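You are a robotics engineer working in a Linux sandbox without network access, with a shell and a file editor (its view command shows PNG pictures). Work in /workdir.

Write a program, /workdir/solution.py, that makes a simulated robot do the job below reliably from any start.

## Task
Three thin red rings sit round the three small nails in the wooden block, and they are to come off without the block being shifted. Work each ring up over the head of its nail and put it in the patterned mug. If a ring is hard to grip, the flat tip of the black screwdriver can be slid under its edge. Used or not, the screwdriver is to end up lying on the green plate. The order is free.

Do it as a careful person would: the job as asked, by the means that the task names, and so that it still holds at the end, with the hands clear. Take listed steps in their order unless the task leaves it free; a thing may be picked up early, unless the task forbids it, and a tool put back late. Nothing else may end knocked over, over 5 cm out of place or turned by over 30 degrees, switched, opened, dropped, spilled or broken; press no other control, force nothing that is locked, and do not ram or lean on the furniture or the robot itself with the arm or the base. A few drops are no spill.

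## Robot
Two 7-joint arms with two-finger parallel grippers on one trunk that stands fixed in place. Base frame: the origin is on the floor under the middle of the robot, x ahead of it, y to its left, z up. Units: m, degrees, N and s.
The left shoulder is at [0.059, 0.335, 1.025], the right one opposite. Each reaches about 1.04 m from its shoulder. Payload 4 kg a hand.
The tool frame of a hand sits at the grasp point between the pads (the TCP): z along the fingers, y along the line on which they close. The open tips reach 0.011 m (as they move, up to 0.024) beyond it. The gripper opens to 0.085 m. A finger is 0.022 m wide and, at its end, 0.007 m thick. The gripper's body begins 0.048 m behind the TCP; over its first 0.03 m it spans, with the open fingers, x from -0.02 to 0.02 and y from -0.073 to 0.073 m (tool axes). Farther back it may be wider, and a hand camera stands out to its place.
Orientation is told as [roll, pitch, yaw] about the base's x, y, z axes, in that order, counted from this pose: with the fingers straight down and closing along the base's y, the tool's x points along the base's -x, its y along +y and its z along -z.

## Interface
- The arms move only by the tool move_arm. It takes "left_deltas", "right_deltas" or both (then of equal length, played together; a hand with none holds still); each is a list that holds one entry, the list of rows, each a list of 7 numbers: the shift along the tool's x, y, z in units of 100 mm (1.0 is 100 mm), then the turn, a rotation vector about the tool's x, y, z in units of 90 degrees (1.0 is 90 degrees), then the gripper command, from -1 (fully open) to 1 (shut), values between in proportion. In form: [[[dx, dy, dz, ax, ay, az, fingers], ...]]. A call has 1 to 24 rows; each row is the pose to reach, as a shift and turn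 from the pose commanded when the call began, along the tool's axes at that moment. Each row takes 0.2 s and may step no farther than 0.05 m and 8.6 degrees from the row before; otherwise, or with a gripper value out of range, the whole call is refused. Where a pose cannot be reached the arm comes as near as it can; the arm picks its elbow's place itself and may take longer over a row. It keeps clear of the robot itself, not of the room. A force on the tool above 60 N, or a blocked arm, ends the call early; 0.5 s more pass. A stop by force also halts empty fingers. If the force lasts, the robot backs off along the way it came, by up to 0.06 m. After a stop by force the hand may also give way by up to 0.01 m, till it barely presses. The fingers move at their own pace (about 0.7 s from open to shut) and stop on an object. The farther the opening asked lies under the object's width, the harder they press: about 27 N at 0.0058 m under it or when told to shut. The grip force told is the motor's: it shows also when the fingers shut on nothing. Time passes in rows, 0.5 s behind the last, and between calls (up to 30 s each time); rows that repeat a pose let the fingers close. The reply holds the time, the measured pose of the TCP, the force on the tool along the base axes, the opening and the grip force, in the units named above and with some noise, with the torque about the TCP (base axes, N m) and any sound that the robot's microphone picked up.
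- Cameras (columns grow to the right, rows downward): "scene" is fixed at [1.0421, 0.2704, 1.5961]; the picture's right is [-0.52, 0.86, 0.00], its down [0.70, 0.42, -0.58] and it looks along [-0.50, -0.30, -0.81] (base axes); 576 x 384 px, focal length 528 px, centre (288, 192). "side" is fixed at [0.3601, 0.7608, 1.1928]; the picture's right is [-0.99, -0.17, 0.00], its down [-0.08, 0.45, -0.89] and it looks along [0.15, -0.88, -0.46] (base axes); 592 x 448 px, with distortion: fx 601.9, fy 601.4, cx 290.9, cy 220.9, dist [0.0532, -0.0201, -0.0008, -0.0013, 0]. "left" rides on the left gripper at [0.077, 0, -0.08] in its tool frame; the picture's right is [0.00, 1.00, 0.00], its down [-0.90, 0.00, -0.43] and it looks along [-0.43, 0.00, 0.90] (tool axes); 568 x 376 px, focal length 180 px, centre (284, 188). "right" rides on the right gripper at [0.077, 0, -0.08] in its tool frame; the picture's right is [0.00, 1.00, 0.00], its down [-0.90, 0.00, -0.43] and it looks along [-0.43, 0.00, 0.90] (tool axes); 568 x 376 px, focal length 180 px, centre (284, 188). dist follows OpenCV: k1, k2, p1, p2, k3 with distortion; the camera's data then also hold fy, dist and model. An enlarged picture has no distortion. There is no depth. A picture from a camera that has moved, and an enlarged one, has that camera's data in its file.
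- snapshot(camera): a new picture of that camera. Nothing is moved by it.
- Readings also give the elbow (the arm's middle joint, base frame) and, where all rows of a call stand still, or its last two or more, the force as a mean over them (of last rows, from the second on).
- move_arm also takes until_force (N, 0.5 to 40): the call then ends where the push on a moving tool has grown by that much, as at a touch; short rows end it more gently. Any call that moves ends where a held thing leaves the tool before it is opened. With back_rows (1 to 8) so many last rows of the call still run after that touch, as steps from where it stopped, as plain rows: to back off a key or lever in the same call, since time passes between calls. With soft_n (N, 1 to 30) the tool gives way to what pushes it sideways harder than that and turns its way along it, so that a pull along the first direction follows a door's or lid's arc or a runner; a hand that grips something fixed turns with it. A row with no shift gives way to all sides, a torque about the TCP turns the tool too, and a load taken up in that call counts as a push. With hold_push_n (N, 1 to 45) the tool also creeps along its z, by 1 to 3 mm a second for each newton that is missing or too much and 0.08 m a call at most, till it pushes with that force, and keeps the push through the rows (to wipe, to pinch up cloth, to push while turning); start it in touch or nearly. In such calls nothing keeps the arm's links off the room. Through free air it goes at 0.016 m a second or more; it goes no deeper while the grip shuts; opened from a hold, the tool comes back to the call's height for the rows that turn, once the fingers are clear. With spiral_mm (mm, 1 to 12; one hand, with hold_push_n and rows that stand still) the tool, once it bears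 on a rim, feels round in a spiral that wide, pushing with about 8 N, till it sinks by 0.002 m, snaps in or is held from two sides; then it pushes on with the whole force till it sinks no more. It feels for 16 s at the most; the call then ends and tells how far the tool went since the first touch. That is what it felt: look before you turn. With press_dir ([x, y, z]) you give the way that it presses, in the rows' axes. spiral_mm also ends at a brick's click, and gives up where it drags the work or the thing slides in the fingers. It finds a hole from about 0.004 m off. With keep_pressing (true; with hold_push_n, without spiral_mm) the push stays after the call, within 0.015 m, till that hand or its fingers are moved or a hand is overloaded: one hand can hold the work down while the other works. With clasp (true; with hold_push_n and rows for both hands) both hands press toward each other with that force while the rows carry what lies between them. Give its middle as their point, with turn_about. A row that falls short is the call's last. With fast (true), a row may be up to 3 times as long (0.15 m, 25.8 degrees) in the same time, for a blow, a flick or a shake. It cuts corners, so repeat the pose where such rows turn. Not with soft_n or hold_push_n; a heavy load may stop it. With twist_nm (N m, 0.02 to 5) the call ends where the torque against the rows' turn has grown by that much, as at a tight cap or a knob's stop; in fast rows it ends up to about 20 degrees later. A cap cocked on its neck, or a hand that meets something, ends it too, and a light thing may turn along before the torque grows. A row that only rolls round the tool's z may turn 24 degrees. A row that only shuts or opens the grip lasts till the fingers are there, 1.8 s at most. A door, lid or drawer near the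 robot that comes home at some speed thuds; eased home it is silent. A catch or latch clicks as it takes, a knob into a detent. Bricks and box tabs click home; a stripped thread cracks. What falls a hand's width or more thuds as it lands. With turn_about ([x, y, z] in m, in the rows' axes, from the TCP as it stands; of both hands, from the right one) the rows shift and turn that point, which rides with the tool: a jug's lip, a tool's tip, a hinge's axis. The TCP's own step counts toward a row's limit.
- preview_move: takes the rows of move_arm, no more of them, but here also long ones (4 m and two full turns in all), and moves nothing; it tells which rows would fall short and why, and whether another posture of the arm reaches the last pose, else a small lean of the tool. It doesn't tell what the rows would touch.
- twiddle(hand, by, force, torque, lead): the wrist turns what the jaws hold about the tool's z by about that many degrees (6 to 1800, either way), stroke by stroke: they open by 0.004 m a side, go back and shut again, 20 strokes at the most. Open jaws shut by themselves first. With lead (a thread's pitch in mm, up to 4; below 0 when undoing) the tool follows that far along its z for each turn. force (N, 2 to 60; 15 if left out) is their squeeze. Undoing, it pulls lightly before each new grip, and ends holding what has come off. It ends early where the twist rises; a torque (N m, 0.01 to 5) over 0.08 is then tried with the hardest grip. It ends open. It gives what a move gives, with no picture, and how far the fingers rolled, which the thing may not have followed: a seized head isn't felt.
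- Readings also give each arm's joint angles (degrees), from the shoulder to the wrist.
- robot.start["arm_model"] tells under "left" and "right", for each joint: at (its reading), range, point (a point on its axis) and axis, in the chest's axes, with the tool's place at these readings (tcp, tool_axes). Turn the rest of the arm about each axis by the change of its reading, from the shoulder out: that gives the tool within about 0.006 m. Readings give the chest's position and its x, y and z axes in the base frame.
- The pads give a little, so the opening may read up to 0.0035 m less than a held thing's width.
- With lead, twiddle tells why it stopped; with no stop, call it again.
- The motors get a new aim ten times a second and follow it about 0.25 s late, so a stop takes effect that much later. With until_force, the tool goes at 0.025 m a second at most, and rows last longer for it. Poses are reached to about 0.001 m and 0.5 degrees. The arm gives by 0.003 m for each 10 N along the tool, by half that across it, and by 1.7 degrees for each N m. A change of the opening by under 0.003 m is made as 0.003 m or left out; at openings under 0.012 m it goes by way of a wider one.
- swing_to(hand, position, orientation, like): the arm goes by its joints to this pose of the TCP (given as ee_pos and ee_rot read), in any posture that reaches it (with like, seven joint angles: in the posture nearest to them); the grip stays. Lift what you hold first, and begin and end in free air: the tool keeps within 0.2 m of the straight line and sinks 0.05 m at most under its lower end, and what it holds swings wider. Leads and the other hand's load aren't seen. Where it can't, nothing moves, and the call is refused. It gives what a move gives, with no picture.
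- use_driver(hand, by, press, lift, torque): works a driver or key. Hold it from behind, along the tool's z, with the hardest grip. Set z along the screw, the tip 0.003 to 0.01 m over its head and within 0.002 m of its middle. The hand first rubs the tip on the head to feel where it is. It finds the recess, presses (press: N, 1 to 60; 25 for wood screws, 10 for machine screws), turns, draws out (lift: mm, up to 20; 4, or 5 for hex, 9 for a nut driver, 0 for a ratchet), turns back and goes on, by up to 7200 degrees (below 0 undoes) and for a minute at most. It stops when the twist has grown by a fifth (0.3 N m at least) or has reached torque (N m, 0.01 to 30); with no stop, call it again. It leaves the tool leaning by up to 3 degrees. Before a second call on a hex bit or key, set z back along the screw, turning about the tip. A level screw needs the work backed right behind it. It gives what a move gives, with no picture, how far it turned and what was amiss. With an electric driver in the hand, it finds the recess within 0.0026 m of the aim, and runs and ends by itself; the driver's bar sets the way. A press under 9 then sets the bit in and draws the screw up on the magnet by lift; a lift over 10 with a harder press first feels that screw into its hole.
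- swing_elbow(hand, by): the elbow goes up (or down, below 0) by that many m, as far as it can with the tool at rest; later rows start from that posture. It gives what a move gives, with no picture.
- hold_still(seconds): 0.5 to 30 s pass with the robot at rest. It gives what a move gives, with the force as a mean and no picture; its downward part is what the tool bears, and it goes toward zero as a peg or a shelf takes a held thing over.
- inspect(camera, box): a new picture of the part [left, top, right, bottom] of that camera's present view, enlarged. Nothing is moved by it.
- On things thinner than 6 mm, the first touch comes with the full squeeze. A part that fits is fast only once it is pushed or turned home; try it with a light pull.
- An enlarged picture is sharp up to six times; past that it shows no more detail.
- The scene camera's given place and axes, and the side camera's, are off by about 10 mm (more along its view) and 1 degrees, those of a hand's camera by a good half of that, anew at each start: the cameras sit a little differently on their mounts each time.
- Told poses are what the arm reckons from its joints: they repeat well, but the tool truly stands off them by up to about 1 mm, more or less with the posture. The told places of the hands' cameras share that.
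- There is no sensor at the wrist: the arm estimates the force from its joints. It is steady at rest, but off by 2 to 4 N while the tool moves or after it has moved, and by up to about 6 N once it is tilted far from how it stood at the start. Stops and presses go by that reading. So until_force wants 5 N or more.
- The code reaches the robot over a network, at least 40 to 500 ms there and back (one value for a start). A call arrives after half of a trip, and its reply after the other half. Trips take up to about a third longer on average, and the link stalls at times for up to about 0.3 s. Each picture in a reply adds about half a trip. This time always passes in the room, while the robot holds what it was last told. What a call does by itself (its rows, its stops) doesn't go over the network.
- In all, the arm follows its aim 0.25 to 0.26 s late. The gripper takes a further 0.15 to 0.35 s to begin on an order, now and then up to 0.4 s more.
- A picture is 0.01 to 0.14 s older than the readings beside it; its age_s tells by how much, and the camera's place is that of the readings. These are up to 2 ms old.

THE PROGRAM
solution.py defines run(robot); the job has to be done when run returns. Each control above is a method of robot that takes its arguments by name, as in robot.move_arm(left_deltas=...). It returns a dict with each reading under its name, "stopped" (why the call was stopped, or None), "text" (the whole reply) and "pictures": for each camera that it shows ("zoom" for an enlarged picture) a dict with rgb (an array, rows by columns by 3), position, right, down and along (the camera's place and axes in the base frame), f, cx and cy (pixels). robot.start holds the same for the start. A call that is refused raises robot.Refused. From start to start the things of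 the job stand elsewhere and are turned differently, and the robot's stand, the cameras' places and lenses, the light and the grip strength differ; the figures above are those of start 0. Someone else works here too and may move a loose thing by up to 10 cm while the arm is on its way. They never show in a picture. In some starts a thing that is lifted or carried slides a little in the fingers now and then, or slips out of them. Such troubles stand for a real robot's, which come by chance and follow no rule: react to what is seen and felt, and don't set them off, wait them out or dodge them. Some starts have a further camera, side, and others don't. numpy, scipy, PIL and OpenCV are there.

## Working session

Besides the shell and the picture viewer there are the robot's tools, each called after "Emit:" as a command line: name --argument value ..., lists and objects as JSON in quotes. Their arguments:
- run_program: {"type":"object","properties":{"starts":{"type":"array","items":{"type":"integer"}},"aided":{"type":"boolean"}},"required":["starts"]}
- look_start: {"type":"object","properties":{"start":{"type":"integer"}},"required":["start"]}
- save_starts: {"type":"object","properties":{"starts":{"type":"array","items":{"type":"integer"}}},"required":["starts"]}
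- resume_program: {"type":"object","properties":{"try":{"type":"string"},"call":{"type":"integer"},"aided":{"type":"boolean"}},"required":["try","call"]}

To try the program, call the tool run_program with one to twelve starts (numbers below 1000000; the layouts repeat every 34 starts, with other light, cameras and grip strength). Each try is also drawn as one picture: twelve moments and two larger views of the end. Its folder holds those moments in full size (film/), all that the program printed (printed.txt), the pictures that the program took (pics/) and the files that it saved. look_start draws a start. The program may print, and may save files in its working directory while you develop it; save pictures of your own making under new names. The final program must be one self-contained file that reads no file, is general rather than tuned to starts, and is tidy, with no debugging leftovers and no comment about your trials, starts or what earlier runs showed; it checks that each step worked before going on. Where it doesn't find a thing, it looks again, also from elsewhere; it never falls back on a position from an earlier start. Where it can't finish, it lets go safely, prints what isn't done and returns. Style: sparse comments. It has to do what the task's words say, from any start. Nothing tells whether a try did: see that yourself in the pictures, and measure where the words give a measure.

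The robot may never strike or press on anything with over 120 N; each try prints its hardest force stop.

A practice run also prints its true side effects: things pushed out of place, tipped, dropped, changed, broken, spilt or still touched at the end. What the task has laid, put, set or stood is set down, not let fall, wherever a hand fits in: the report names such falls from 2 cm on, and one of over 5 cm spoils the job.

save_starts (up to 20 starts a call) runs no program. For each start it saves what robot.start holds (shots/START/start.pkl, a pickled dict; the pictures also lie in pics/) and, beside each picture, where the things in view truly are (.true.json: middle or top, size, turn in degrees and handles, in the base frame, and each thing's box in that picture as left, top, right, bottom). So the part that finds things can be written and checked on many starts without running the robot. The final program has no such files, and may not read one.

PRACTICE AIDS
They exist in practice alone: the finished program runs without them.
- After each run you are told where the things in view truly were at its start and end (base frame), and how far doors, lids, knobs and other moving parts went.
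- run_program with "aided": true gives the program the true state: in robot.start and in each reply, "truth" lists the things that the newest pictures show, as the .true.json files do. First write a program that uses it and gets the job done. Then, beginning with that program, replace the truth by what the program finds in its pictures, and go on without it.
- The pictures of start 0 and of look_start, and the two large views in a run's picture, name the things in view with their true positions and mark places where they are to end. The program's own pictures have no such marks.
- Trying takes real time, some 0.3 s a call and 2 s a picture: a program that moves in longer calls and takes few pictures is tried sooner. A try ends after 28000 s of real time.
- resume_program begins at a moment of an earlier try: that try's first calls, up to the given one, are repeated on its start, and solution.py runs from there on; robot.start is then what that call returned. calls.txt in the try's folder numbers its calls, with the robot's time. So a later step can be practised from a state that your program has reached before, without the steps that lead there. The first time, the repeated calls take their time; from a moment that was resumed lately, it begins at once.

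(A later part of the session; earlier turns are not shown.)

Emit:
run_program --starts '[2122,2123,2124,2125,2126,2127,2128,2129,2130,2131,2132,2133]'

```text
start 2122: the program ran to its end; ended at 265 s after 225 calls; force stops 0; side effects: none; picture: runs/057_start2122/film.png
truly, at the start (base frame, m): hose washer middle [0.481, 0.099, 0.749], turned -135.0 degrees; mug middle [0.582, 0.216, 0.698], turned 124.0 degrees; hose washer middle [0.537, 0.043, 0.749], turned -135.0 degrees; hose washer middle [0.594, -0.014, 0.749], turned -90.0 degrees; flat screwdriver middle [0.483, -0.063, 0.673], turned -65.0 degrees; plate middle [0.796, -0.169, 0.669], turned -109.0 degrees; first nail middle [0.481, 0.099, 0.761], slid to 0.0 (shut 0.0, open 0.022); second nail middle [0.537, 0.043, 0.761], slid to 0.0 (shut 0.0, open 0.022); third nail middle [0.594, -0.014, 0.761], slid to 0.0 (shut 0.0, open 0.022); blocking with nails middle [0.537, 0.043, 0.702], turned -135.0 degrees; kettle lid middle [0.799, 0.381, 0.873], turned to -0.0 degrees (shut 0.0, open 82.0); kettle switch middle [0.689, 0.375, 0.696], turned to 0.0 degrees (shut 0.0, open 14.0); kettle middle [0.786, 0.356, 0.772], turned -115.0 degrees; plywood board middle [0.764, 0.127, 0.649], turned -135.0 degrees
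truly, at the end (base frame, m): hose washer middle [0.598, 0.209, 0.666], turned -150.0 degrees; mug middle [0.581, 0.215, 0.698], turned 124.0 degrees; hose washer middle [0.586, 0.2, 0.668], turned -122.0 degrees; hose washer middle [0.588, 0.201, 0.672], turned -80.0 degrees; flat screwdriver middle [0.781, -0.173, 0.687], turned -148.0 degrees; plate middle [0.795, -0.169, 0.669], turned -109.0 degrees; first nail middle [0.48, 0.099, 0.761], slid to 0.0 (shut 0.0, open 0.022); second nail middle [0.537, 0.043, 0.761], slid to 0.0 (shut 0.0, open 0.022); kettle lid middle [0.799, 0.381, 0.873], turned to -0.0 degrees (shut 0.0, open 82.0)
truly, parts that move: first nail slides from 0 (shut) to 22 (open) mm: 0 at the start, 0 to 0 on the way, 0 at the end; second nail slides from 0 (shut) to 22 (open) mm: 0 at the start, 0 to 0 on the way, 0 at the end; third nail slides from 0 (shut) to 22 (open) mm: 0 at the start, 0 to 0 on the way, 0 at the end; kettle lid turns from 0 (shut) to 82 (open) degrees: -0 at the start, -0 to -0 on the way, -0 at the end; kettle switch turns from 0 (shut) to 14 (open) degrees: 0 at the start, 0 to 0 on the way, 0 at the end; microwave time dial turns from 0 (shut) to 330 (open) degrees: -0 at the start, -0 to -0 on the way, -0 at the end
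Setback: the handle is not between the fingers.
Setback: the screwdriver is no longer where it was.

start 2123: the program ran to its end; ended at 253 s after 211 calls; force stops 0; side effects: none; picture: runs/057_start2123/film.png
truly, at the start (base frame, m): hose washer middle [0.516, 0.134, 0.749], turned -135.0 degrees; mug middle [0.769, 0.148, 0.698], turned 64.0 degrees; hose washer middle [0.573, 0.078, 0.749], turned -135.0 degrees; hose washer middle [0.629, 0.021, 0.749], turned -90.0 degrees; flat screwdriver middle [0.609, -0.132, 0.673], turned -44.0 degrees; plate middle [0.822, -0.13, 0.669], turned -45.0 degrees; first nail middle [0.516, 0.134, 0.761], slid to 0.0 (shut 0.0, open 0.022); second nail middle [0.573, 0.078, 0.761], slid to 0.0 (shut 0.0, open 0.022); third nail middle [0.629, 0.021, 0.761], slid to 0.0 (shut 0.0, open 0.022); blocking with nails middle [0.573, 0.078, 0.702], turned -135.0 degrees; kettle lid middle [0.834, 0.416, 0.873], turned to -0.0 degrees (shut 0.0, open 82.0)
truly, at the end (base frame, m): hose washer middle [0.762, 0.132, 0.672], turned -142.0 degrees; mug middle [0.769, 0.148, 0.698], turned 64.0 degrees; hose washer middle [0.766, 0.133, 0.668], turned -128.0 degrees; hose washer middle [0.763, 0.148, 0.666], turned -113.0 degrees; flat screwdriver middle [0.825, -0.118, 0.687], turned 75.0 degrees; plate middle [0.821, -0.129, 0.669], turned -46.0 degrees; first nail middle [0.516, 0.135, 0.761], slid to 0.0 (shut 0.0, open 0.022); second nail middle [0.573, 0.078, 0.761], slid to 0.0 (shut 0.0, open 0.022)
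truly, parts that move: first nail slides from 0 (shut) to 22 (open) mm: 0 at the start, 0 to 0 on the way, 0 at the end; second nail slides from 0 (shut) to 22 (open) mm: 0 at the start, 0 to 0 on the way, 0 at the end; third nail slides from 0 (shut) to 22 (open) mm: 0 at the start, 0 to 0 on the way, 0 at the end; kettle lid turns from 0 (shut) to 82 (open) degrees: -0 at the start, -0 to -0 on the way, -0 at the end; kettle switch turns from 0 (shut) to 14 (open) degrees: 0 at the start, 0 to 0 on the way, 0 at the end; microwave time dial turns from 0 (shut) to 330 (open) degrees: -0 at the start, -0 to -0 on the way, -0 at the end
Setback: the right arm stopped: stopped in row 5 (right hand): the held thing left the tool; the commanded pose is now the measured one.
Setback: the left arm stopped: stopped in row 7 (left hand): the held thing left the tool; the commanded pose is now the measured one.

start 2124: the program ran to its end; ended at 295 s after 231 calls; force stops 0; side effects: none; picture: runs/057_start2124/film.png
truly, at the start (base frame, m): hose washer middle [0.516, 0.064, 0.749], turned -135.0 degrees; mug middle [0.567, 0.23, 0.698], turned -3.0 degrees; hose washer middle [0.573, 0.007, 0.749], turned -135.0 degrees; hose washer middle [0.629, -0.049, 0.749], turned -90.0 degrees; flat screwdriver middle [0.501, -0.054, 0.673], turned -51.0 degrees; plate middle [0.829, -0.185, 0.669], turned 136.0 degrees; first nail middle [0.516, 0.064, 0.761], slid to 0.0 (shut 0.0, open 0.022); second nail middle [0.573, 0.007, 0.761], slid to 0.0 (shut 0.0, open 0.022); third nail middle [0.629, -0.049, 0.761], slid to 0.0 (shut 0.0, open 0.022); blocking with nails middle [0.573, 0.007, 0.702], turned -135.0 degrees; kettle lid middle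 [0.834, 0.345, 0.873], turned to -0.0 degrees (shut 0.0, open 82.0); kettle switch middle [0.724, 0.339, 0.696], turned to 0.0 degrees (shut 0.0, open 14.0); kettle middle [0.822, 0.32, 0.772], turned -115.0 degrees
truly, at the end (base frame, m): hose washer middle [0.562, 0.243, 0.666], turned -151.0 degrees; mug middle [0.567, 0.229, 0.698], turned -4.0 degrees; hose washer middle [0.552, 0.229, 0.668], turned -117.0 degrees; hose washer middle [0.55, 0.231, 0.672], turned -69.0 degrees; flat screwdriver middle [0.829, -0.17, 0.687], turned 89.0 degrees; plate middle [0.827, -0.184, 0.669], turned 135.0 degrees; first nail middle [0.516, 0.064, 0.761], slid to 0.0 (shut 0.0, open 0.022); takeout box middle [0.29, 0.658, 0.76], turned -45.0 degrees
truly, parts that move: first nail slides from 0 (shut) to 22 (open) mm: 0 at the start, 0 to 0 on the way, 0 at the end; second nail slides from 0 (shut) to 22 (open) mm: 0 at the start, 0 to 0 on the way, -0 at the end; third nail slides from 0 (shut) to 22 (open) mm: 0 at the start, 0 to 0 on the way, -0 at the end; kettle lid turns from 0 (shut) to 82 (open) degrees: -0 at the start, -0 to -0 on the way, -0 at the end; kettle switch turns from 0 (shut) to 14 (open) degrees: 0 at the start, 0 to 0 on the way, 0 at the end; microwave time dial turns from 0 (shut) to 330 (open) degrees: -0 at the start, -0 to -0 on the way, -0 at the end
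Setback: the right arm stopped: stopped in row 7 (right hand): the held thing left the tool; the commanded pose is now the measured one.
Setback: the right arm stopped: stopped in row 7 (right hand): the held thing left the tool; the commanded pose is now the measured one.

start 2125: the program ran to its end; ended at 218 s after 164 calls; force stops 0; side effects: none; picture: runs/057_start2125/film.png
truly, at the start (base frame, m): hose washer middle [0.445, 0.134, 0.749], turned -135.0 degrees; mug middle [0.581, 0.25, 0.698], turned 9.0 degrees; hose washer middle [0.502, 0.078, 0.749], turned -135.0 degrees; hose washer middle [0.559, 0.021, 0.749], turned -90.0 degrees; flat screwdriver middle [0.593, -0.203, 0.673], turned 136.0 degrees; plate middle [0.734, -0.068, 0.669], turned -131.0 degrees; first nail middle [0.445, 0.134, 0.761], slid to 0.0 (shut 0.0, open 0.022); kettle lid middle [0.763, 0.416, 0.873], turned to -0.0 degrees (shut 0.0, open 82.0); second nail middle [0.502, 0.078, 0.761], slid to 0.0 (shut 0.0, open 0.022); third nail middle [0.559, 0.021, 0.761], slid to 0.0 (shut 0.0, open 0.022); blocking with nails middle [0.502, 0.078, 0.702], turned -135.0 degrees; kettle switch middle [0.653, 0.41, 0.696], turned to 0.0 degrees (shut 0.0, open 14.0); kettle middle [0.751, 0.391, 0.772], turned -115.0 degrees; plywood board middle [0.728, 0.163, 0.649], turned -135.0 degrees; kettle base middle [0.764, 0.42, 0.669], turned -115.0 degrees
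truly, at the end (base frame, m): hose washer middle [0.563, 0.243, 0.666], turned -126.0 degrees; mug middle [0.581, 0.253, 0.698], turned 7.0 degrees; hose washer middle [0.567, 0.252, 0.669], turned -113.0 degrees; hose washer middle [0.567, 0.253, 0.672], turned -69.0 degrees; flat screwdriver middle [0.74, -0.054, 0.687], turned 75.0 degrees; plate middle [0.735, -0.067, 0.669], turned -130.0 degrees; first nail middle [0.445, 0.135, 0.761], slid to 0.0 (shut 0.0, open 0.022); second nail middle [0.502, 0.078, 0.761], slid to 0.0 (shut 0.0, open 0.022); kettle lid middle [0.763, 0.416, 0.873], turned to -0.0 degrees (shut 0.0, open 82.0); blocking with nails middle [0.502, 0.078, 0.702], turned -135.0 degrees; kettle switch middle [0.653, 0.41, 0.696], turned to 0.0 degrees (shut 0.0, open 14.0)
truly, parts that move: first nail slides from 0 (shut) to 22 (open) mm: 0 at the start, 0 to 0 on the way, 0 at the end; kettle lid turns from 0 (shut) to 82 (open) degrees: -0 at the start, -0 to -0 on the way, -0 at the end; second nail slides from 0 (shut) to 22 (open) mm: 0 at the start, 0 to 0 on the way, 0 at the end; third nail slides from 0 (shut) to 22 (open) mm: 0 at the start, 0 to 0 on the way, -0 at the end; kettle switch turns from 0 (shut) to 14 (open) degrees: 0 at the start, 0 to 0 on the way, 0 at the end

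start 2126: the program ran to its end; ended at 203 s after 186 calls; force stops 0; side effects: none; picture: runs/057_start2126/film.png
truly, at the start (base frame, m): hose washer middle [0.481, 0.099, 0.749], turned -135.0 degrees; mug middle [0.552, 0.189, 0.698], turned 65.0 degrees; hose washer middle [0.537, 0.043, 0.749], turned -135.0 degrees; hose washer middle [0.594, -0.014, 0.749], turned -90.0 degrees; flat screwdriver middle [0.509, -0.085, 0.673], turned -45.0 degrees; plate middle [0.764, -0.141, 0.669], turned -135.0 degrees; first nail middle [0.481, 0.099, 0.761], slid to 0.0 (shut 0.0, open 0.022); third nail middle [0.594, -0.014, 0.761], slid to 0.0 (shut 0.0, open 0.022); second nail middle [0.537, 0.043, 0.761], slid to 0.0 (shut 0.0, open 0.022); blocking with nails middle [0.537, 0.043, 0.702], turned -135.0 degrees; kettle lid middle [0.799, 0.381, 0.873], turned to -0.0 degrees (shut 0.0, open 82.0); kettle switch middle [0.689, 0.375, 0.696], turned to 0.0 degrees (shut 0.0, open 14.0); kettle middle [0.786, 0.356, 0.772], turned -115.0 degrees
truly, at the end (base frame, m): hose washer middle [0.547, 0.177, 0.666], turned -144.0 degrees; mug middle [0.552, 0.189, 0.698], turned 65.0 degrees; hose washer middle [0.542, 0.173, 0.669], turned -121.0 degrees; hose washer middle [0.546, 0.177, 0.673], turned -72.0 degrees; flat screwdriver middle [0.776, -0.143, 0.687], turned 1.0 degrees; plate middle [0.765, -0.141, 0.669], turned -135.0 degrees; first nail middle [0.481, 0.099, 0.761], slid to 0.0 (shut 0.0, open 0.022); second nail middle [0.537, 0.043, 0.761], slid to -0.0 (shut 0.0, open 0.022); kettle lid middle [0.798, 0.381, 0.873], turned to -0.0 degrees (shut 0.0, open 82.0)
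truly, parts that move: first nail slides from 0 (shut) to 22 (open) mm: 0 at the start, 0 to 0 on the way, 0 at the end; third nail slides from 0 (shut) to 22 (open) mm: 0 at the start, 0 to 0 on the way, -0 at the end; second nail slides from 0 (shut) to 22 (open) mm: 0 at the start, 0 to 0 on the way, -0 at the end; kettle lid turns from 0 (shut) to 82 (open) degrees: -0 at the start, -0 to -0 on the way, -0 at the end; kettle switch turns from 0 (shut) to 14 (open) degrees: 0 at the start, 0 to 0 on the way, 0 at the end; microwave time dial turns from 0 (shut) to 330 (open) degrees: -0 at the start, -0 to -0 on the way, -0 at the end

start 2127: the program ran to its end; ended at 222 s after 170 calls; force stops 0; side effects: none; picture: runs/057_start2127/film.png
truly, at the start (base frame, m): hose washer middle [0.481, 0.099, 0.749], turned -135.0 degrees; mug middle [0.52, 0.299, 0.698], turned -129.0 degrees; hose washer middle [0.537, 0.043, 0.749], turned -135.0 degrees; hose washer middle [0.594, -0.014, 0.749], turned -90.0 degrees; flat screwdriver middle [0.499, -0.116, 0.673], turned 133.0 degrees; plate middle [0.763, -0.152, 0.669], turned -136.0 degrees; third nail middle [0.594, -0.014, 0.761], slid to 0.0 (shut 0.0, open 0.022); second nail middle [0.537, 0.043, 0.761], slid to 0.0 (shut 0.0, open 0.022); first nail middle [0.481, 0.099, 0.761], slid to 0.0 (shut 0.0, open 0.022); blocking with nails middle [0.537, 0.043, 0.702], turned -135.0 degrees; kettle lid middle [0.799, 0.381, 0.873], turned to -0.0 degrees (shut 0.0, open 82.0); kettle switch middle [0.689, 0.375, 0.696], turned to 0.0 degrees (shut 0.0, open 14.0); kettle middle [0.786, 0.356, 0.772], turned -115.0 degrees
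truly, at the end (base frame, m): hose washer middle [0.528, 0.311, 0.666], turned -144.0 degrees; mug middle [0.52, 0.299, 0.698], turned -129.0 degrees; hose washer middle [0.529, 0.313, 0.669], turned -108.0 degrees; hose washer middle [0.529, 0.311, 0.673], turned -46.0 degrees; flat screwdriver middle [0.768, -0.146, 0.688], turned 59.0 degrees; plate middle [0.763, -0.152, 0.669], turned -136.0 degrees; first nail middle [0.481, 0.099, 0.761], slid to -0.0 (shut 0.0, open 0.022); second nail middle [0.537, 0.043, 0.761], slid to -0.0 (shut 0.0, open 0.022); kettle lid middle [0.798, 0.381, 0.873], turned to -0.0 degrees (shut 0.0, open 82.0)
truly, parts that move: third nail slides from 0 (shut) to 22 (open) mm: 0 at the start, 0 to 0 on the way, -0 at the end; second nail slides from 0 (shut) to 22 (open) mm: 0 at the start, 0 to 0 on the way, -0 at the end; first nail slides from 0 (shut) to 22 (open) mm: 0 at the start, 0 to 0 on the way, -0 at the end; kettle lid turns from 0 (shut) to 82 (open) degrees: -0 at the start, -0 to -0 on the way, -0 at the end; kettle switch turns from 0 (shut) to 14 (open) degrees: 0 at the start, 0 to 0 on the way, 0 at the end; microwave time dial turns from 0 (shut) to 330 (open) degrees: -0 at the start, -0 to -0 on the way, -0 at the end

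start 2128: the program ran to its end; ended at 192 s after 170 calls; force stops 0; side effects: none; picture: runs/057_start2128/film.png
truly, at the start (base frame, m): hose washer middle [0.516, 0.064, 0.749], turned -135.0 degrees; mug middle [0.714, 0.143, 0.698], turned 36.0 degrees; hose washer middle [0.573, 0.007, 0.749], turned -135.0 degrees; hose washer middle [0.629, -0.049, 0.749], turned -90.0 degrees; flat screwdriver middle [0.467, -0.024, 0.673], turned 129.0 degrees; plate middle [0.774, -0.232, 0.669], turned 75.0 degrees; first nail middle [0.516, 0.064, 0.761], slid to 0.0 (shut 0.0, open 0.022); third nail middle [0.629, -0.049, 0.761], slid to 0.0 (shut 0.0, open 0.022); second nail middle [0.573, 0.007, 0.761], slid to 0.0 (shut 0.0, open 0.022); blocking with nails middle [0.573, 0.007, 0.702], turned -135.0 degrees; kettle lid middle [0.834, 0.345, 0.873], turned to -0.0 degrees (shut 0.0, open 82.0); kettle switch middle [0.724, 0.339, 0.696], turned to 0.0 degrees (shut 0.0, open 14.0); kettle middle [0.822, 0.32, 0.772], turned -115.0 degrees
truly, at the end (base frame, m): hose washer middle [0.702, 0.135, 0.673], turned -125.0 degrees; mug middle [0.715, 0.144, 0.698], turned 35.0 degrees; hose washer middle [0.703, 0.136, 0.666], turned -149.0 degrees; hose washer middle [0.702, 0.137, 0.669], turned -75.0 degrees; flat screwdriver middle [0.778, -0.23, 0.688], turned 45.0 degrees; plate middle [0.777, -0.231, 0.669], turned 75.0 degrees; first nail middle [0.516, 0.064, 0.761], slid to 0.0 (shut 0.0, open 0.022); takeout box middle [0.29, 0.658, 0.76], turned -45.0 degrees
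truly, parts that move: first nail slides from 0 (shut) to 22 (open) mm: 0 at the start, 0 to 0 on the way, 0 at the end; third nail slides from 0 (shut) to 22 (open) mm: 0 at the start, 0 to 0 on the way, -0 at the end; second nail slides from 0 (shut) to 22 (open) mm: 0 at the start, 0 to 0 on the way, 0 at the end; kettle lid turns from 0 (shut) to 82 (open) degrees: -0 at the start, -0 to -0 on the way, -0 at the end; kettle switch turns from 0 (shut) to 14 (open) degrees: 0 at the start, 0 to 0 on the way, 0 at the end; microwave time dial turns from 0 (shut) to 330 (open) degrees: -0 at the start, -0 to -0 on the way, -0 at the end

start 2129: the program ran to its end; ended at 196 s after 164 calls; force stops 0; side effects: none; picture: runs/057_start2129/film.png
truly, at the start (base frame, m): hose washer middle [0.481, 0.028, 0.749], turned -135.0 degrees; mug middle [0.638, 0.068, 0.698], turned 101.0 degrees; hose washer middle [0.537, -0.028, 0.749], turned -135.0 degrees; hose washer middle [0.594, -0.085, 0.749], turned -90.0 degrees; flat screwdriver middle [0.479, -0.139, 0.673], turned 119.0 degrees; plate middle [0.747, -0.266, 0.669], turned 104.0 degrees; first nail middle [0.481, 0.028, 0.761], slid to 0.0 (shut 0.0, open 0.022); second nail middle [0.537, -0.028, 0.761], slid to 0.0 (shut 0.0, open 0.022); kettle lid middle [0.799, 0.31, 0.873], turned to -0.0 degrees (shut 0.0, open 82.0); third nail middle [0.594, -0.085, 0.761], slid to 0.0 (shut 0.0, open 0.022); blocking with nails middle [0.537, -0.028, 0.702], turned -135.0 degrees; kettle switch middle [0.689, 0.304, 0.696], turned to 0.0 degrees (shut 0.0, open 14.0); kettle middle [0.786, 0.285, 0.772], turned -115.0 degrees
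truly, at the end (base frame, m): hose washer middle [0.655, 0.062, 0.669], turned -120.0 degrees; mug middle [0.64, 0.07, 0.698], turned 103.0 degrees; hose washer middle [0.644, 0.055, 0.666], turned -164.0 degrees; hose washer middle [0.633, 0.053, 0.669], turned -68.0 degrees; flat screwdriver middle [0.75, -0.252, 0.687], turned 74.0 degrees; plate middle [0.746, -0.265, 0.669], turned 103.0 degrees; first nail middle [0.481, 0.029, 0.761], slid to 0.0 (shut 0.0, open 0.022); third nail middle [0.594, -0.084, 0.761], slid to 0.0 (shut 0.0, open 0.022); second nail middle [0.537, -0.028, 0.761], slid to 0.0 (shut 0.0, open 0.022)
truly, parts that move: first nail slides from 0 (shut) to 22 (open) mm: 0 at the start, 0 to 0 on the way, 0 at the end; second nail slides from 0 (shut) to 22 (open) mm: 0 at the start, 0 to 0 on the way, 0 at the end; kettle lid turns from 0 (shut) to 82 (open) degrees: -0 at the start, -0 to -0 on the way, -0 at the end; third nail slides from 0 (shut) to 22 (open) mm: 0 at the start, 0 to 0 on the way, 0 at the end; kettle switch turns from 0 (shut) to 14 (open) degrees: 0 at the start, 0 to 0 on the way, 0 at the end; microwave time dial turns from 0 (shut) to 330 (open) degrees: -0 at the start, -0 to -0 on the way, -0 at the end

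start 2130: the program ran to its end; ended at 261 s after 165 calls; force stops 0; side effects: none; picture: runs/057_start2130/film.png
truly, at the start (base frame, m): hose washer middle [0.481, 0.028, 0.749], turned -135.0 degrees; mug middle [0.648, 0.105, 0.698], turned 168.0 degrees; hose washer middle [0.537, -0.028, 0.749], turned -135.0 degrees; hose washer middle [0.594, -0.085, 0.749], turned -90.0 degrees; flat screwdriver middle [0.471, -0.13, 0.673], turned 138.0 degrees; plate middle [0.775, -0.287, 0.669], turned 39.0 degrees; third nail middle [0.594, -0.085, 0.761], slid to 0.0 (shut 0.0, open 0.022); second nail middle [0.537, -0.028, 0.761], slid to 0.0 (shut 0.0, open 0.022); first nail middle [0.481, 0.028, 0.761], slid to 0.0 (shut 0.0, open 0.022); kettle lid middle [0.799, 0.31, 0.873], turned to -0.0 degrees (shut 0.0, open 82.0); blocking with nails middle [0.537, -0.028, 0.702], turned -135.0 degrees; kettle switch middle [0.689, 0.304, 0.696], turned to 0.0 degrees (shut 0.0, open 14.0); kettle middle [0.786, 0.285, 0.772], turned -115.0 degrees
truly, at the end (base frame, m): hose washer middle [0.662, 0.104, 0.669], turned -125.0 degrees; mug middle [0.651, 0.108, 0.698], turned 167.0 degrees; hose washer middle [0.666, 0.106, 0.666], turned -177.0 degrees; hose washer middle [0.666, 0.106, 0.673], turned -76.0 degrees; flat screwdriver middle [0.781, -0.286, 0.688], turned 44.0 degrees; plate middle [0.774, -0.286, 0.669], turned 37.0 degrees; takeout box middle [0.254, 0.622, 0.76], turned -45.0 degrees; first nail middle [0.481, 0.029, 0.761], slid to 0.0 (shut 0.0, open 0.022); third nail middle [0.594, -0.084, 0.761], slid to 0.0 (shut 0.0, open 0.022); second nail middle [0.537, -0.028, 0.761], slid to -0.0 (shut 0.0, open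 0.022); kettle lid middle [0.799, 0.31, 0.873], turned to -0.0 degrees (shut 0.0, open 82.0)
truly, parts that move: third nail slides from 0 (shut) to 22 (open) mm: 0 at the start, 0 to 0 on the way, 0 at the end; second nail slides from 0 (shut) to 22 (open) mm: 0 at the start, 0 to 0 on the way, -0 at the end; first nail slides from 0 (shut) to 22 (open) mm: 0 at the start, 0 to 0 on the way, 0 at the end; kettle lid turns from 0 (shut) to 82 (open) degrees: -0 at the start, -0 to -0 on the way, -0 at the end; kettle switch turns from 0 (shut) to 14 (open) degrees: 0 at the start, 0 to 0 on the way, 0 at the end; microwave time dial turns from 0 (shut) to 330 (open) degrees: -0 at the start, -0 to -0 on the way, -0 at the end

start 2131: the program ran to its end; ended at 196 s after 170 calls; force stops 0; side effects: none; picture: runs/057_start2131/film.png
truly, at the start (base frame, m): hose washer middle [0.481, 0.099, 0.749], turned -135.0 degrees; mug middle [0.696, 0.071, 0.698], turned -179.0 degrees; hose washer middle [0.537, 0.043, 0.749], turned -135.0 degrees; hose washer middle [0.594, -0.014, 0.749], turned -90.0 degrees; flat screwdriver middle [0.509, -0.085, 0.673], turned -45.0 degrees; plate middle [0.764, -0.141, 0.669], turned -135.0 degrees; third nail middle [0.594, -0.014, 0.761], slid to 0.0 (shut 0.0, open 0.022); first nail middle [0.481, 0.099, 0.761], slid to 0.0 (shut 0.0, open 0.022); second nail middle [0.537, 0.043, 0.761], slid to 0.0 (shut 0.0, open 0.022); blocking with nails middle [0.537, 0.043, 0.702], turned -135.0 degrees; kettle lid middle [0.799, 0.381, 0.873], turned to -0.0 degrees (shut 0.0, open 82.0); kettle switch middle [0.689, 0.375, 0.696], turned to 0.0 degrees (shut 0.0, open 14.0); kettle middle [0.786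, 0.356, 0.772], turned -115.0 degrees
truly, at the end (base frame, m): hose washer middle [0.713, 0.073, 0.673], turned -130.0 degrees; mug middle [0.697, 0.072, 0.698], turned -179.0 degrees; hose washer middle [0.712, 0.073, 0.669], turned -131.0 degrees; hose washer middle [0.713, 0.073, 0.666], turned -98.0 degrees; flat screwdriver middle [0.779, -0.143, 0.687], turned 0.0 degrees; plate middle [0.765, -0.14, 0.669], turned -136.0 degrees; first nail middle [0.481, 0.099, 0.761], slid to 0.0 (shut 0.0, open 0.022); second nail middle [0.537, 0.042, 0.761], slid to -0.0 (shut 0.0, open 0.022); kettle lid middle [0.799, 0.381, 0.873], turned to -0.0 degrees (shut 0.0, open 82.0)
truly, parts that move: third nail slides from 0 (shut) to 22 (open) mm: 0 at the start, 0 to 0 on the way, -0 at the end; first nail slides from 0 (shut) to 22 (open) mm: 0 at the start, 0 to 0 on the way, 0 at the end; second nail slides from 0 (shut) to 22 (open) mm: 0 at the start, 0 to 0 on the way, -0 at the end; kettle lid turns from 0 (shut) to 82 (open) degrees: -0 at the start, -0 to -0 on the way, -0 at the end; kettle switch turns from 0 (shut) to 14 (open) degrees: 0 at the start, 0 to 0 on the way, 0 at the end; microwave time dial turns from 0 (shut) to 330 (open) degrees: -0 at the start, -0 to -0 on the way, -0 at the end

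start 2132: the program ran to its end; ended at 234 s after 168 calls; force stops 0; side effects: none; picture: runs/057_start2132/film.png
truly, at the start (base frame, m): hose washer middle [0.552, 0.099, 0.749], turned -135.0 degrees; mug middle [0.744, 0.051, 0.698], turned -35.0 degrees; hose washer middle [0.608, 0.042, 0.749], turned -135.0 degrees; hose washer middle [0.665, -0.014, 0.749], turned -90.0 degrees; flat screwdriver middle [0.522, -0.074, 0.673], turned -45.0 degrees; plate middle [0.826, -0.216, 0.669], turned -141.0 degrees; first nail middle [0.552, 0.099, 0.761], slid to 0.0 (shut 0.0, open 0.022); second nail middle [0.608, 0.042, 0.761], slid to 0.0 (shut 0.0, open 0.022); kettle lid middle [0.869, 0.381, 0.873], turned to -0.0 degrees (shut 0.0, open 82.0); kettle switch middle [0.759, 0.375, 0.696], turned to 0.0 degrees (shut 0.0, open 14.0); blocking with nails middle [0.608, 0.042, 0.702], turned -135.0 degrees; third nail middle [0.665, -0.014, 0.761], slid to 0.0 (shut 0.0, open 0.022); kettle middle [0.857, 0.355, 0.772], turned -115.0 degrees; kettle base middle [0.87, 0.384, 0.669], turned -115.0 degrees; plywood board middle [0.834, 0.127, 0.649], turned -135.0 degrees
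truly, at the end (base frame, m): hose washer middle [0.743, 0.048, 0.683], turned -58.0 degrees; mug middle [0.743, 0.051, 0.698], turned -35.0 degrees; hose washer middle [0.733, 0.059, 0.669], turned -128.0 degrees; hose washer middle [0.732, 0.06, 0.666], turned -89.0 degrees; flat screwdriver middle [0.834, -0.205, 0.687], turned 75.0 degrees; plate middle [0.826, -0.216, 0.669], turned -142.0 degrees; first nail middle [0.551, 0.099, 0.761], slid to 0.0 (shut 0.0, open 0.022)
truly, parts that move: first nail slides from 0 (shut) to 22 (open) mm: 0 at the start, 0 to 0 on the way, 0 at the end; second nail slides from 0 (shut) to 22 (open) mm: 0 at the start, 0 to 0 on the way, 0 at the end; kettle lid turns from 0 (shut) to 82 (open) degrees: -0 at the start, -0 to -0 on the way, -0 at the end; kettle switch turns from 0 (shut) to 14 (open) degrees: 0 at the start, 0 to 0 on the way, 0 at the end; third nail slides from 0 (shut) to 22 (open) mm: 0 at the start, 0 to 0 on the way, -0 at the end; microwave time dial turns from 0 (shut) to 330 (open) degrees: -0 at the start, -0 to -0 on the way, -0 at the end

start 2133: the program ran to its end; ended at 252 s after 164 calls; force stops 0; side effects: none; picture: runs/057_start2133/film.png
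truly, at the start (base frame, m): hose washer middle [0.481, 0.028, 0.749], turned -135.0 degrees; mug middle [0.515, 0.232, 0.698], turned 59.0 degrees; hose washer middle [0.537, -0.028, 0.749], turned -135.0 degrees; hose washer middle [0.594, -0.085, 0.749], turned -90.0 degrees; flat screwdriver middle [0.464, -0.134, 0.673], turned -51.0 degrees; plate middle [0.812, -0.208, 0.669], turned 50.0 degrees; first nail middle [0.481, 0.028, 0.761], slid to 0.0 (shut 0.0, open 0.022); second nail middle [0.537, -0.028, 0.761], slid to 0.0 (shut 0.0, open 0.022); kettle lid middle [0.799, 0.31, 0.873], turned to -0.0 degrees (shut 0.0, open 82.0); blocking with nails middle [0.537, -0.028, 0.702], turned -135.0 degrees; kettle switch middle [0.689, 0.304, 0.696], turned to 0.0 degrees (shut 0.0, open 14.0); kettle middle [0.786, 0.285, 0.772], turned -115.0 degrees
truly, at the end (base frame, m): hose washer middle [0.508, 0.223, 0.666], turned -153.0 degrees; mug middle [0.515, 0.235, 0.698], turned 54.0 degrees; hose washer middle [0.507, 0.223, 0.669], turned -118.0 degrees; hose washer middle [0.505, 0.224, 0.673], turned -71.0 degrees; flat screwdriver middle [0.818, -0.209, 0.688], turned -1.0 degrees; plate middle [0.812, -0.207, 0.669], turned 50.0 degrees; takeout box middle [0.254, 0.622, 0.76], turned -45.0 degrees; first nail middle [0.481, 0.029, 0.761], slid to -0.0 (shut 0.0, open 0.022); third nail middle [0.594, -0.084, 0.761], slid to -0.0 (shut 0.0, open 0.022); kettle lid middle [0.799, 0.31, 0.873], turned to -0.0 degrees (shut 0.0, open 82.0); second nail middle [0.537, -0.028, 0.761], slid to -0.0 (shut 0.0, open 0.022)
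truly, parts that move: first nail slides from 0 (shut) to 22 (open) mm: 0 at the start, 0 to 0 on the way, -0 at the end; second nail slides from 0 (shut) to 22 (open) mm: 0 at the start, 0 to 0 on the way, -0 at the end; kettle lid turns from 0 (shut) to 82 (open) degrees: -0 at the start, -0 to -0 on the way, -0 at the end; kettle switch turns from 0 (shut) to 14 (open) degrees: 0 at the start, 0 to 0 on the way, 0 at the end; third nail slides from 0 (shut) to 22 (open) mm: 0 at the start, 0 to 0 on the way, -0 at the end; microwave time dial turns from 0 (shut) to 330 (open) degrees: -0 at the start, -0 to -0 on the way, -0 at the end
```

View /workdir/runs/057_start2124/film.png

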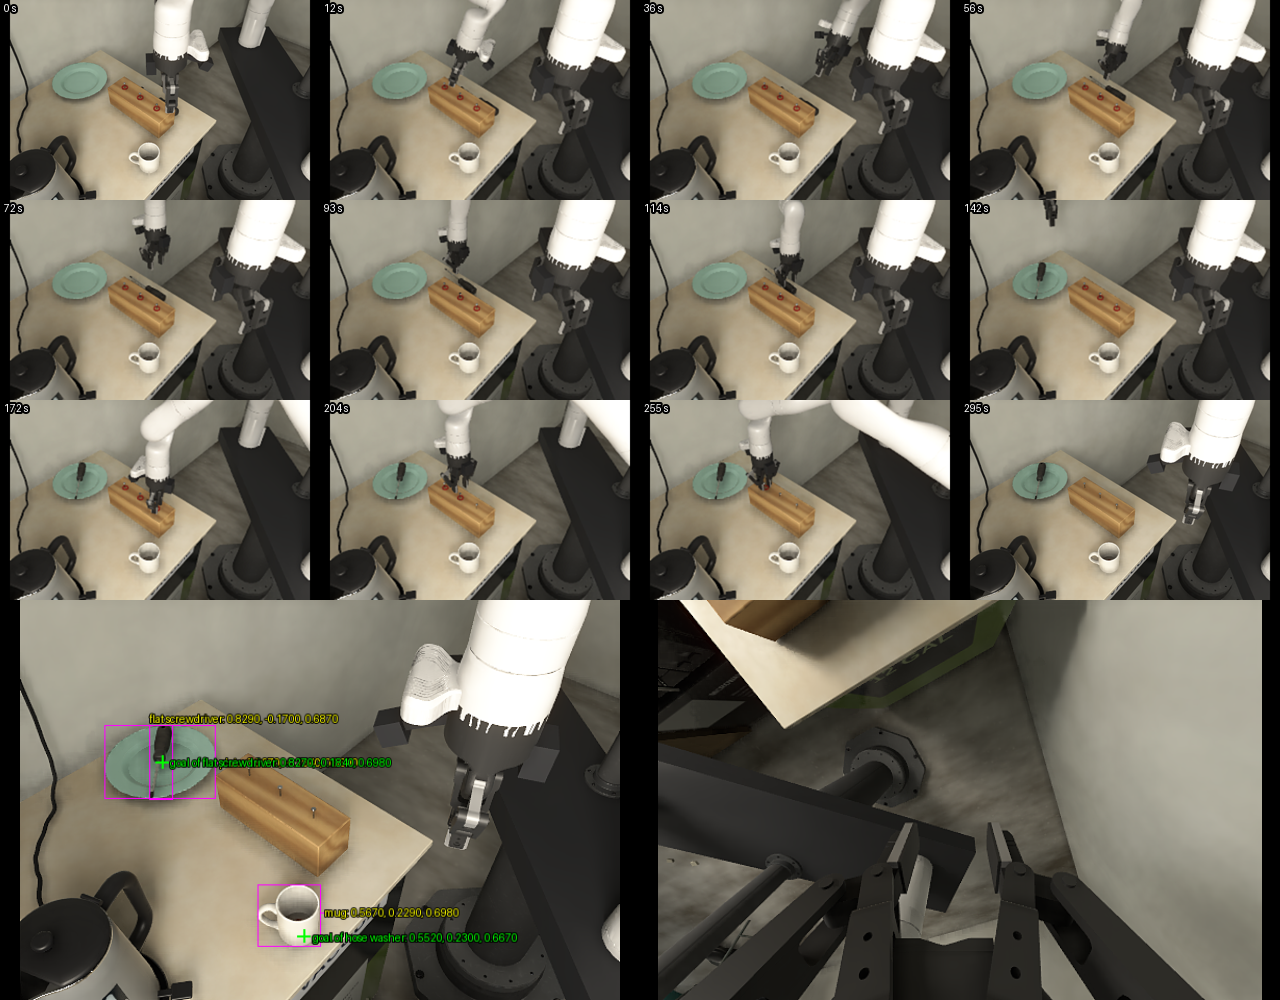

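```bash
cd /workdir; cmp solution.py exp/final_v4.py && cmp solution.py runs/057_start2133/solution.py && echo same; grep -n "#" solution.py; grep -nE "open\(|truth|pickle|print\(|imwrite|\.save" solution.py; python -m pyflakes solution.py 2>&1 | head; for d in runs/05[567]_*; do [ -s $d/printed.txt ] && echo $d $(grep -c "left the tool" $d/printed.txt) slips, $(grep -c "not between" $d/printed.txt) missed, $(grep -c "^Not" $d/printed.txt) notdone; done
```

```text
same
16:# Sizes of the things, in metres. Angles are in degrees throughout.
23:# The screwdriver's origin is in the thick of its handle; its x runs toward the tip.
129:    # Sections through a finger: z, inner y, outer y, half width.
276:        # The far half of a slab's silhouette is its top edge, the near half its foot.
439:        # Seen at a slant, a round thing covers more of the level plane.
611:            # Past a half turn, the rotation vector has to keep its direction.
965:            # The lean swings against the yaw, so that each view tilts the hand in another way.
1292:                print(f"Setback: {setback}.")
1307:        print("Not done: the rings are still on their nails, and the screwdriver is not on the plate.")
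1314:        print(f"Not done: only {job.delivered} of the three rings were put in the mug.")
1316:        print("Not sure: a ring slipped and was not found again. It may have fallen into the mug.")
1318:        print("Not done: the screwdriver is not known to lie on the plate.")
python3.13: No module named pyflakes
runs/055_start2098 0 slips, 1 missed, 0 notdone
runs/055_start2108 1 slips, 0 missed, 0 notdone
runs/056_start2110 0 slips, 1 missed, 0 notdone
runs/056_start2113 1 slips, 0 missed, 0 notdone
runs/056_start2116 1 slips, 0 missed, 0 notdone
runs/056_start2117 1 slips, 1 missed, 0 notdone
runs/057_start2122 0 slips, 1 missed, 0 notdone
runs/057_start2123 2 slips, 0 missed, 0 notdone
runs/057_start2124 2 slips, 0 missed, 0 notdone
```

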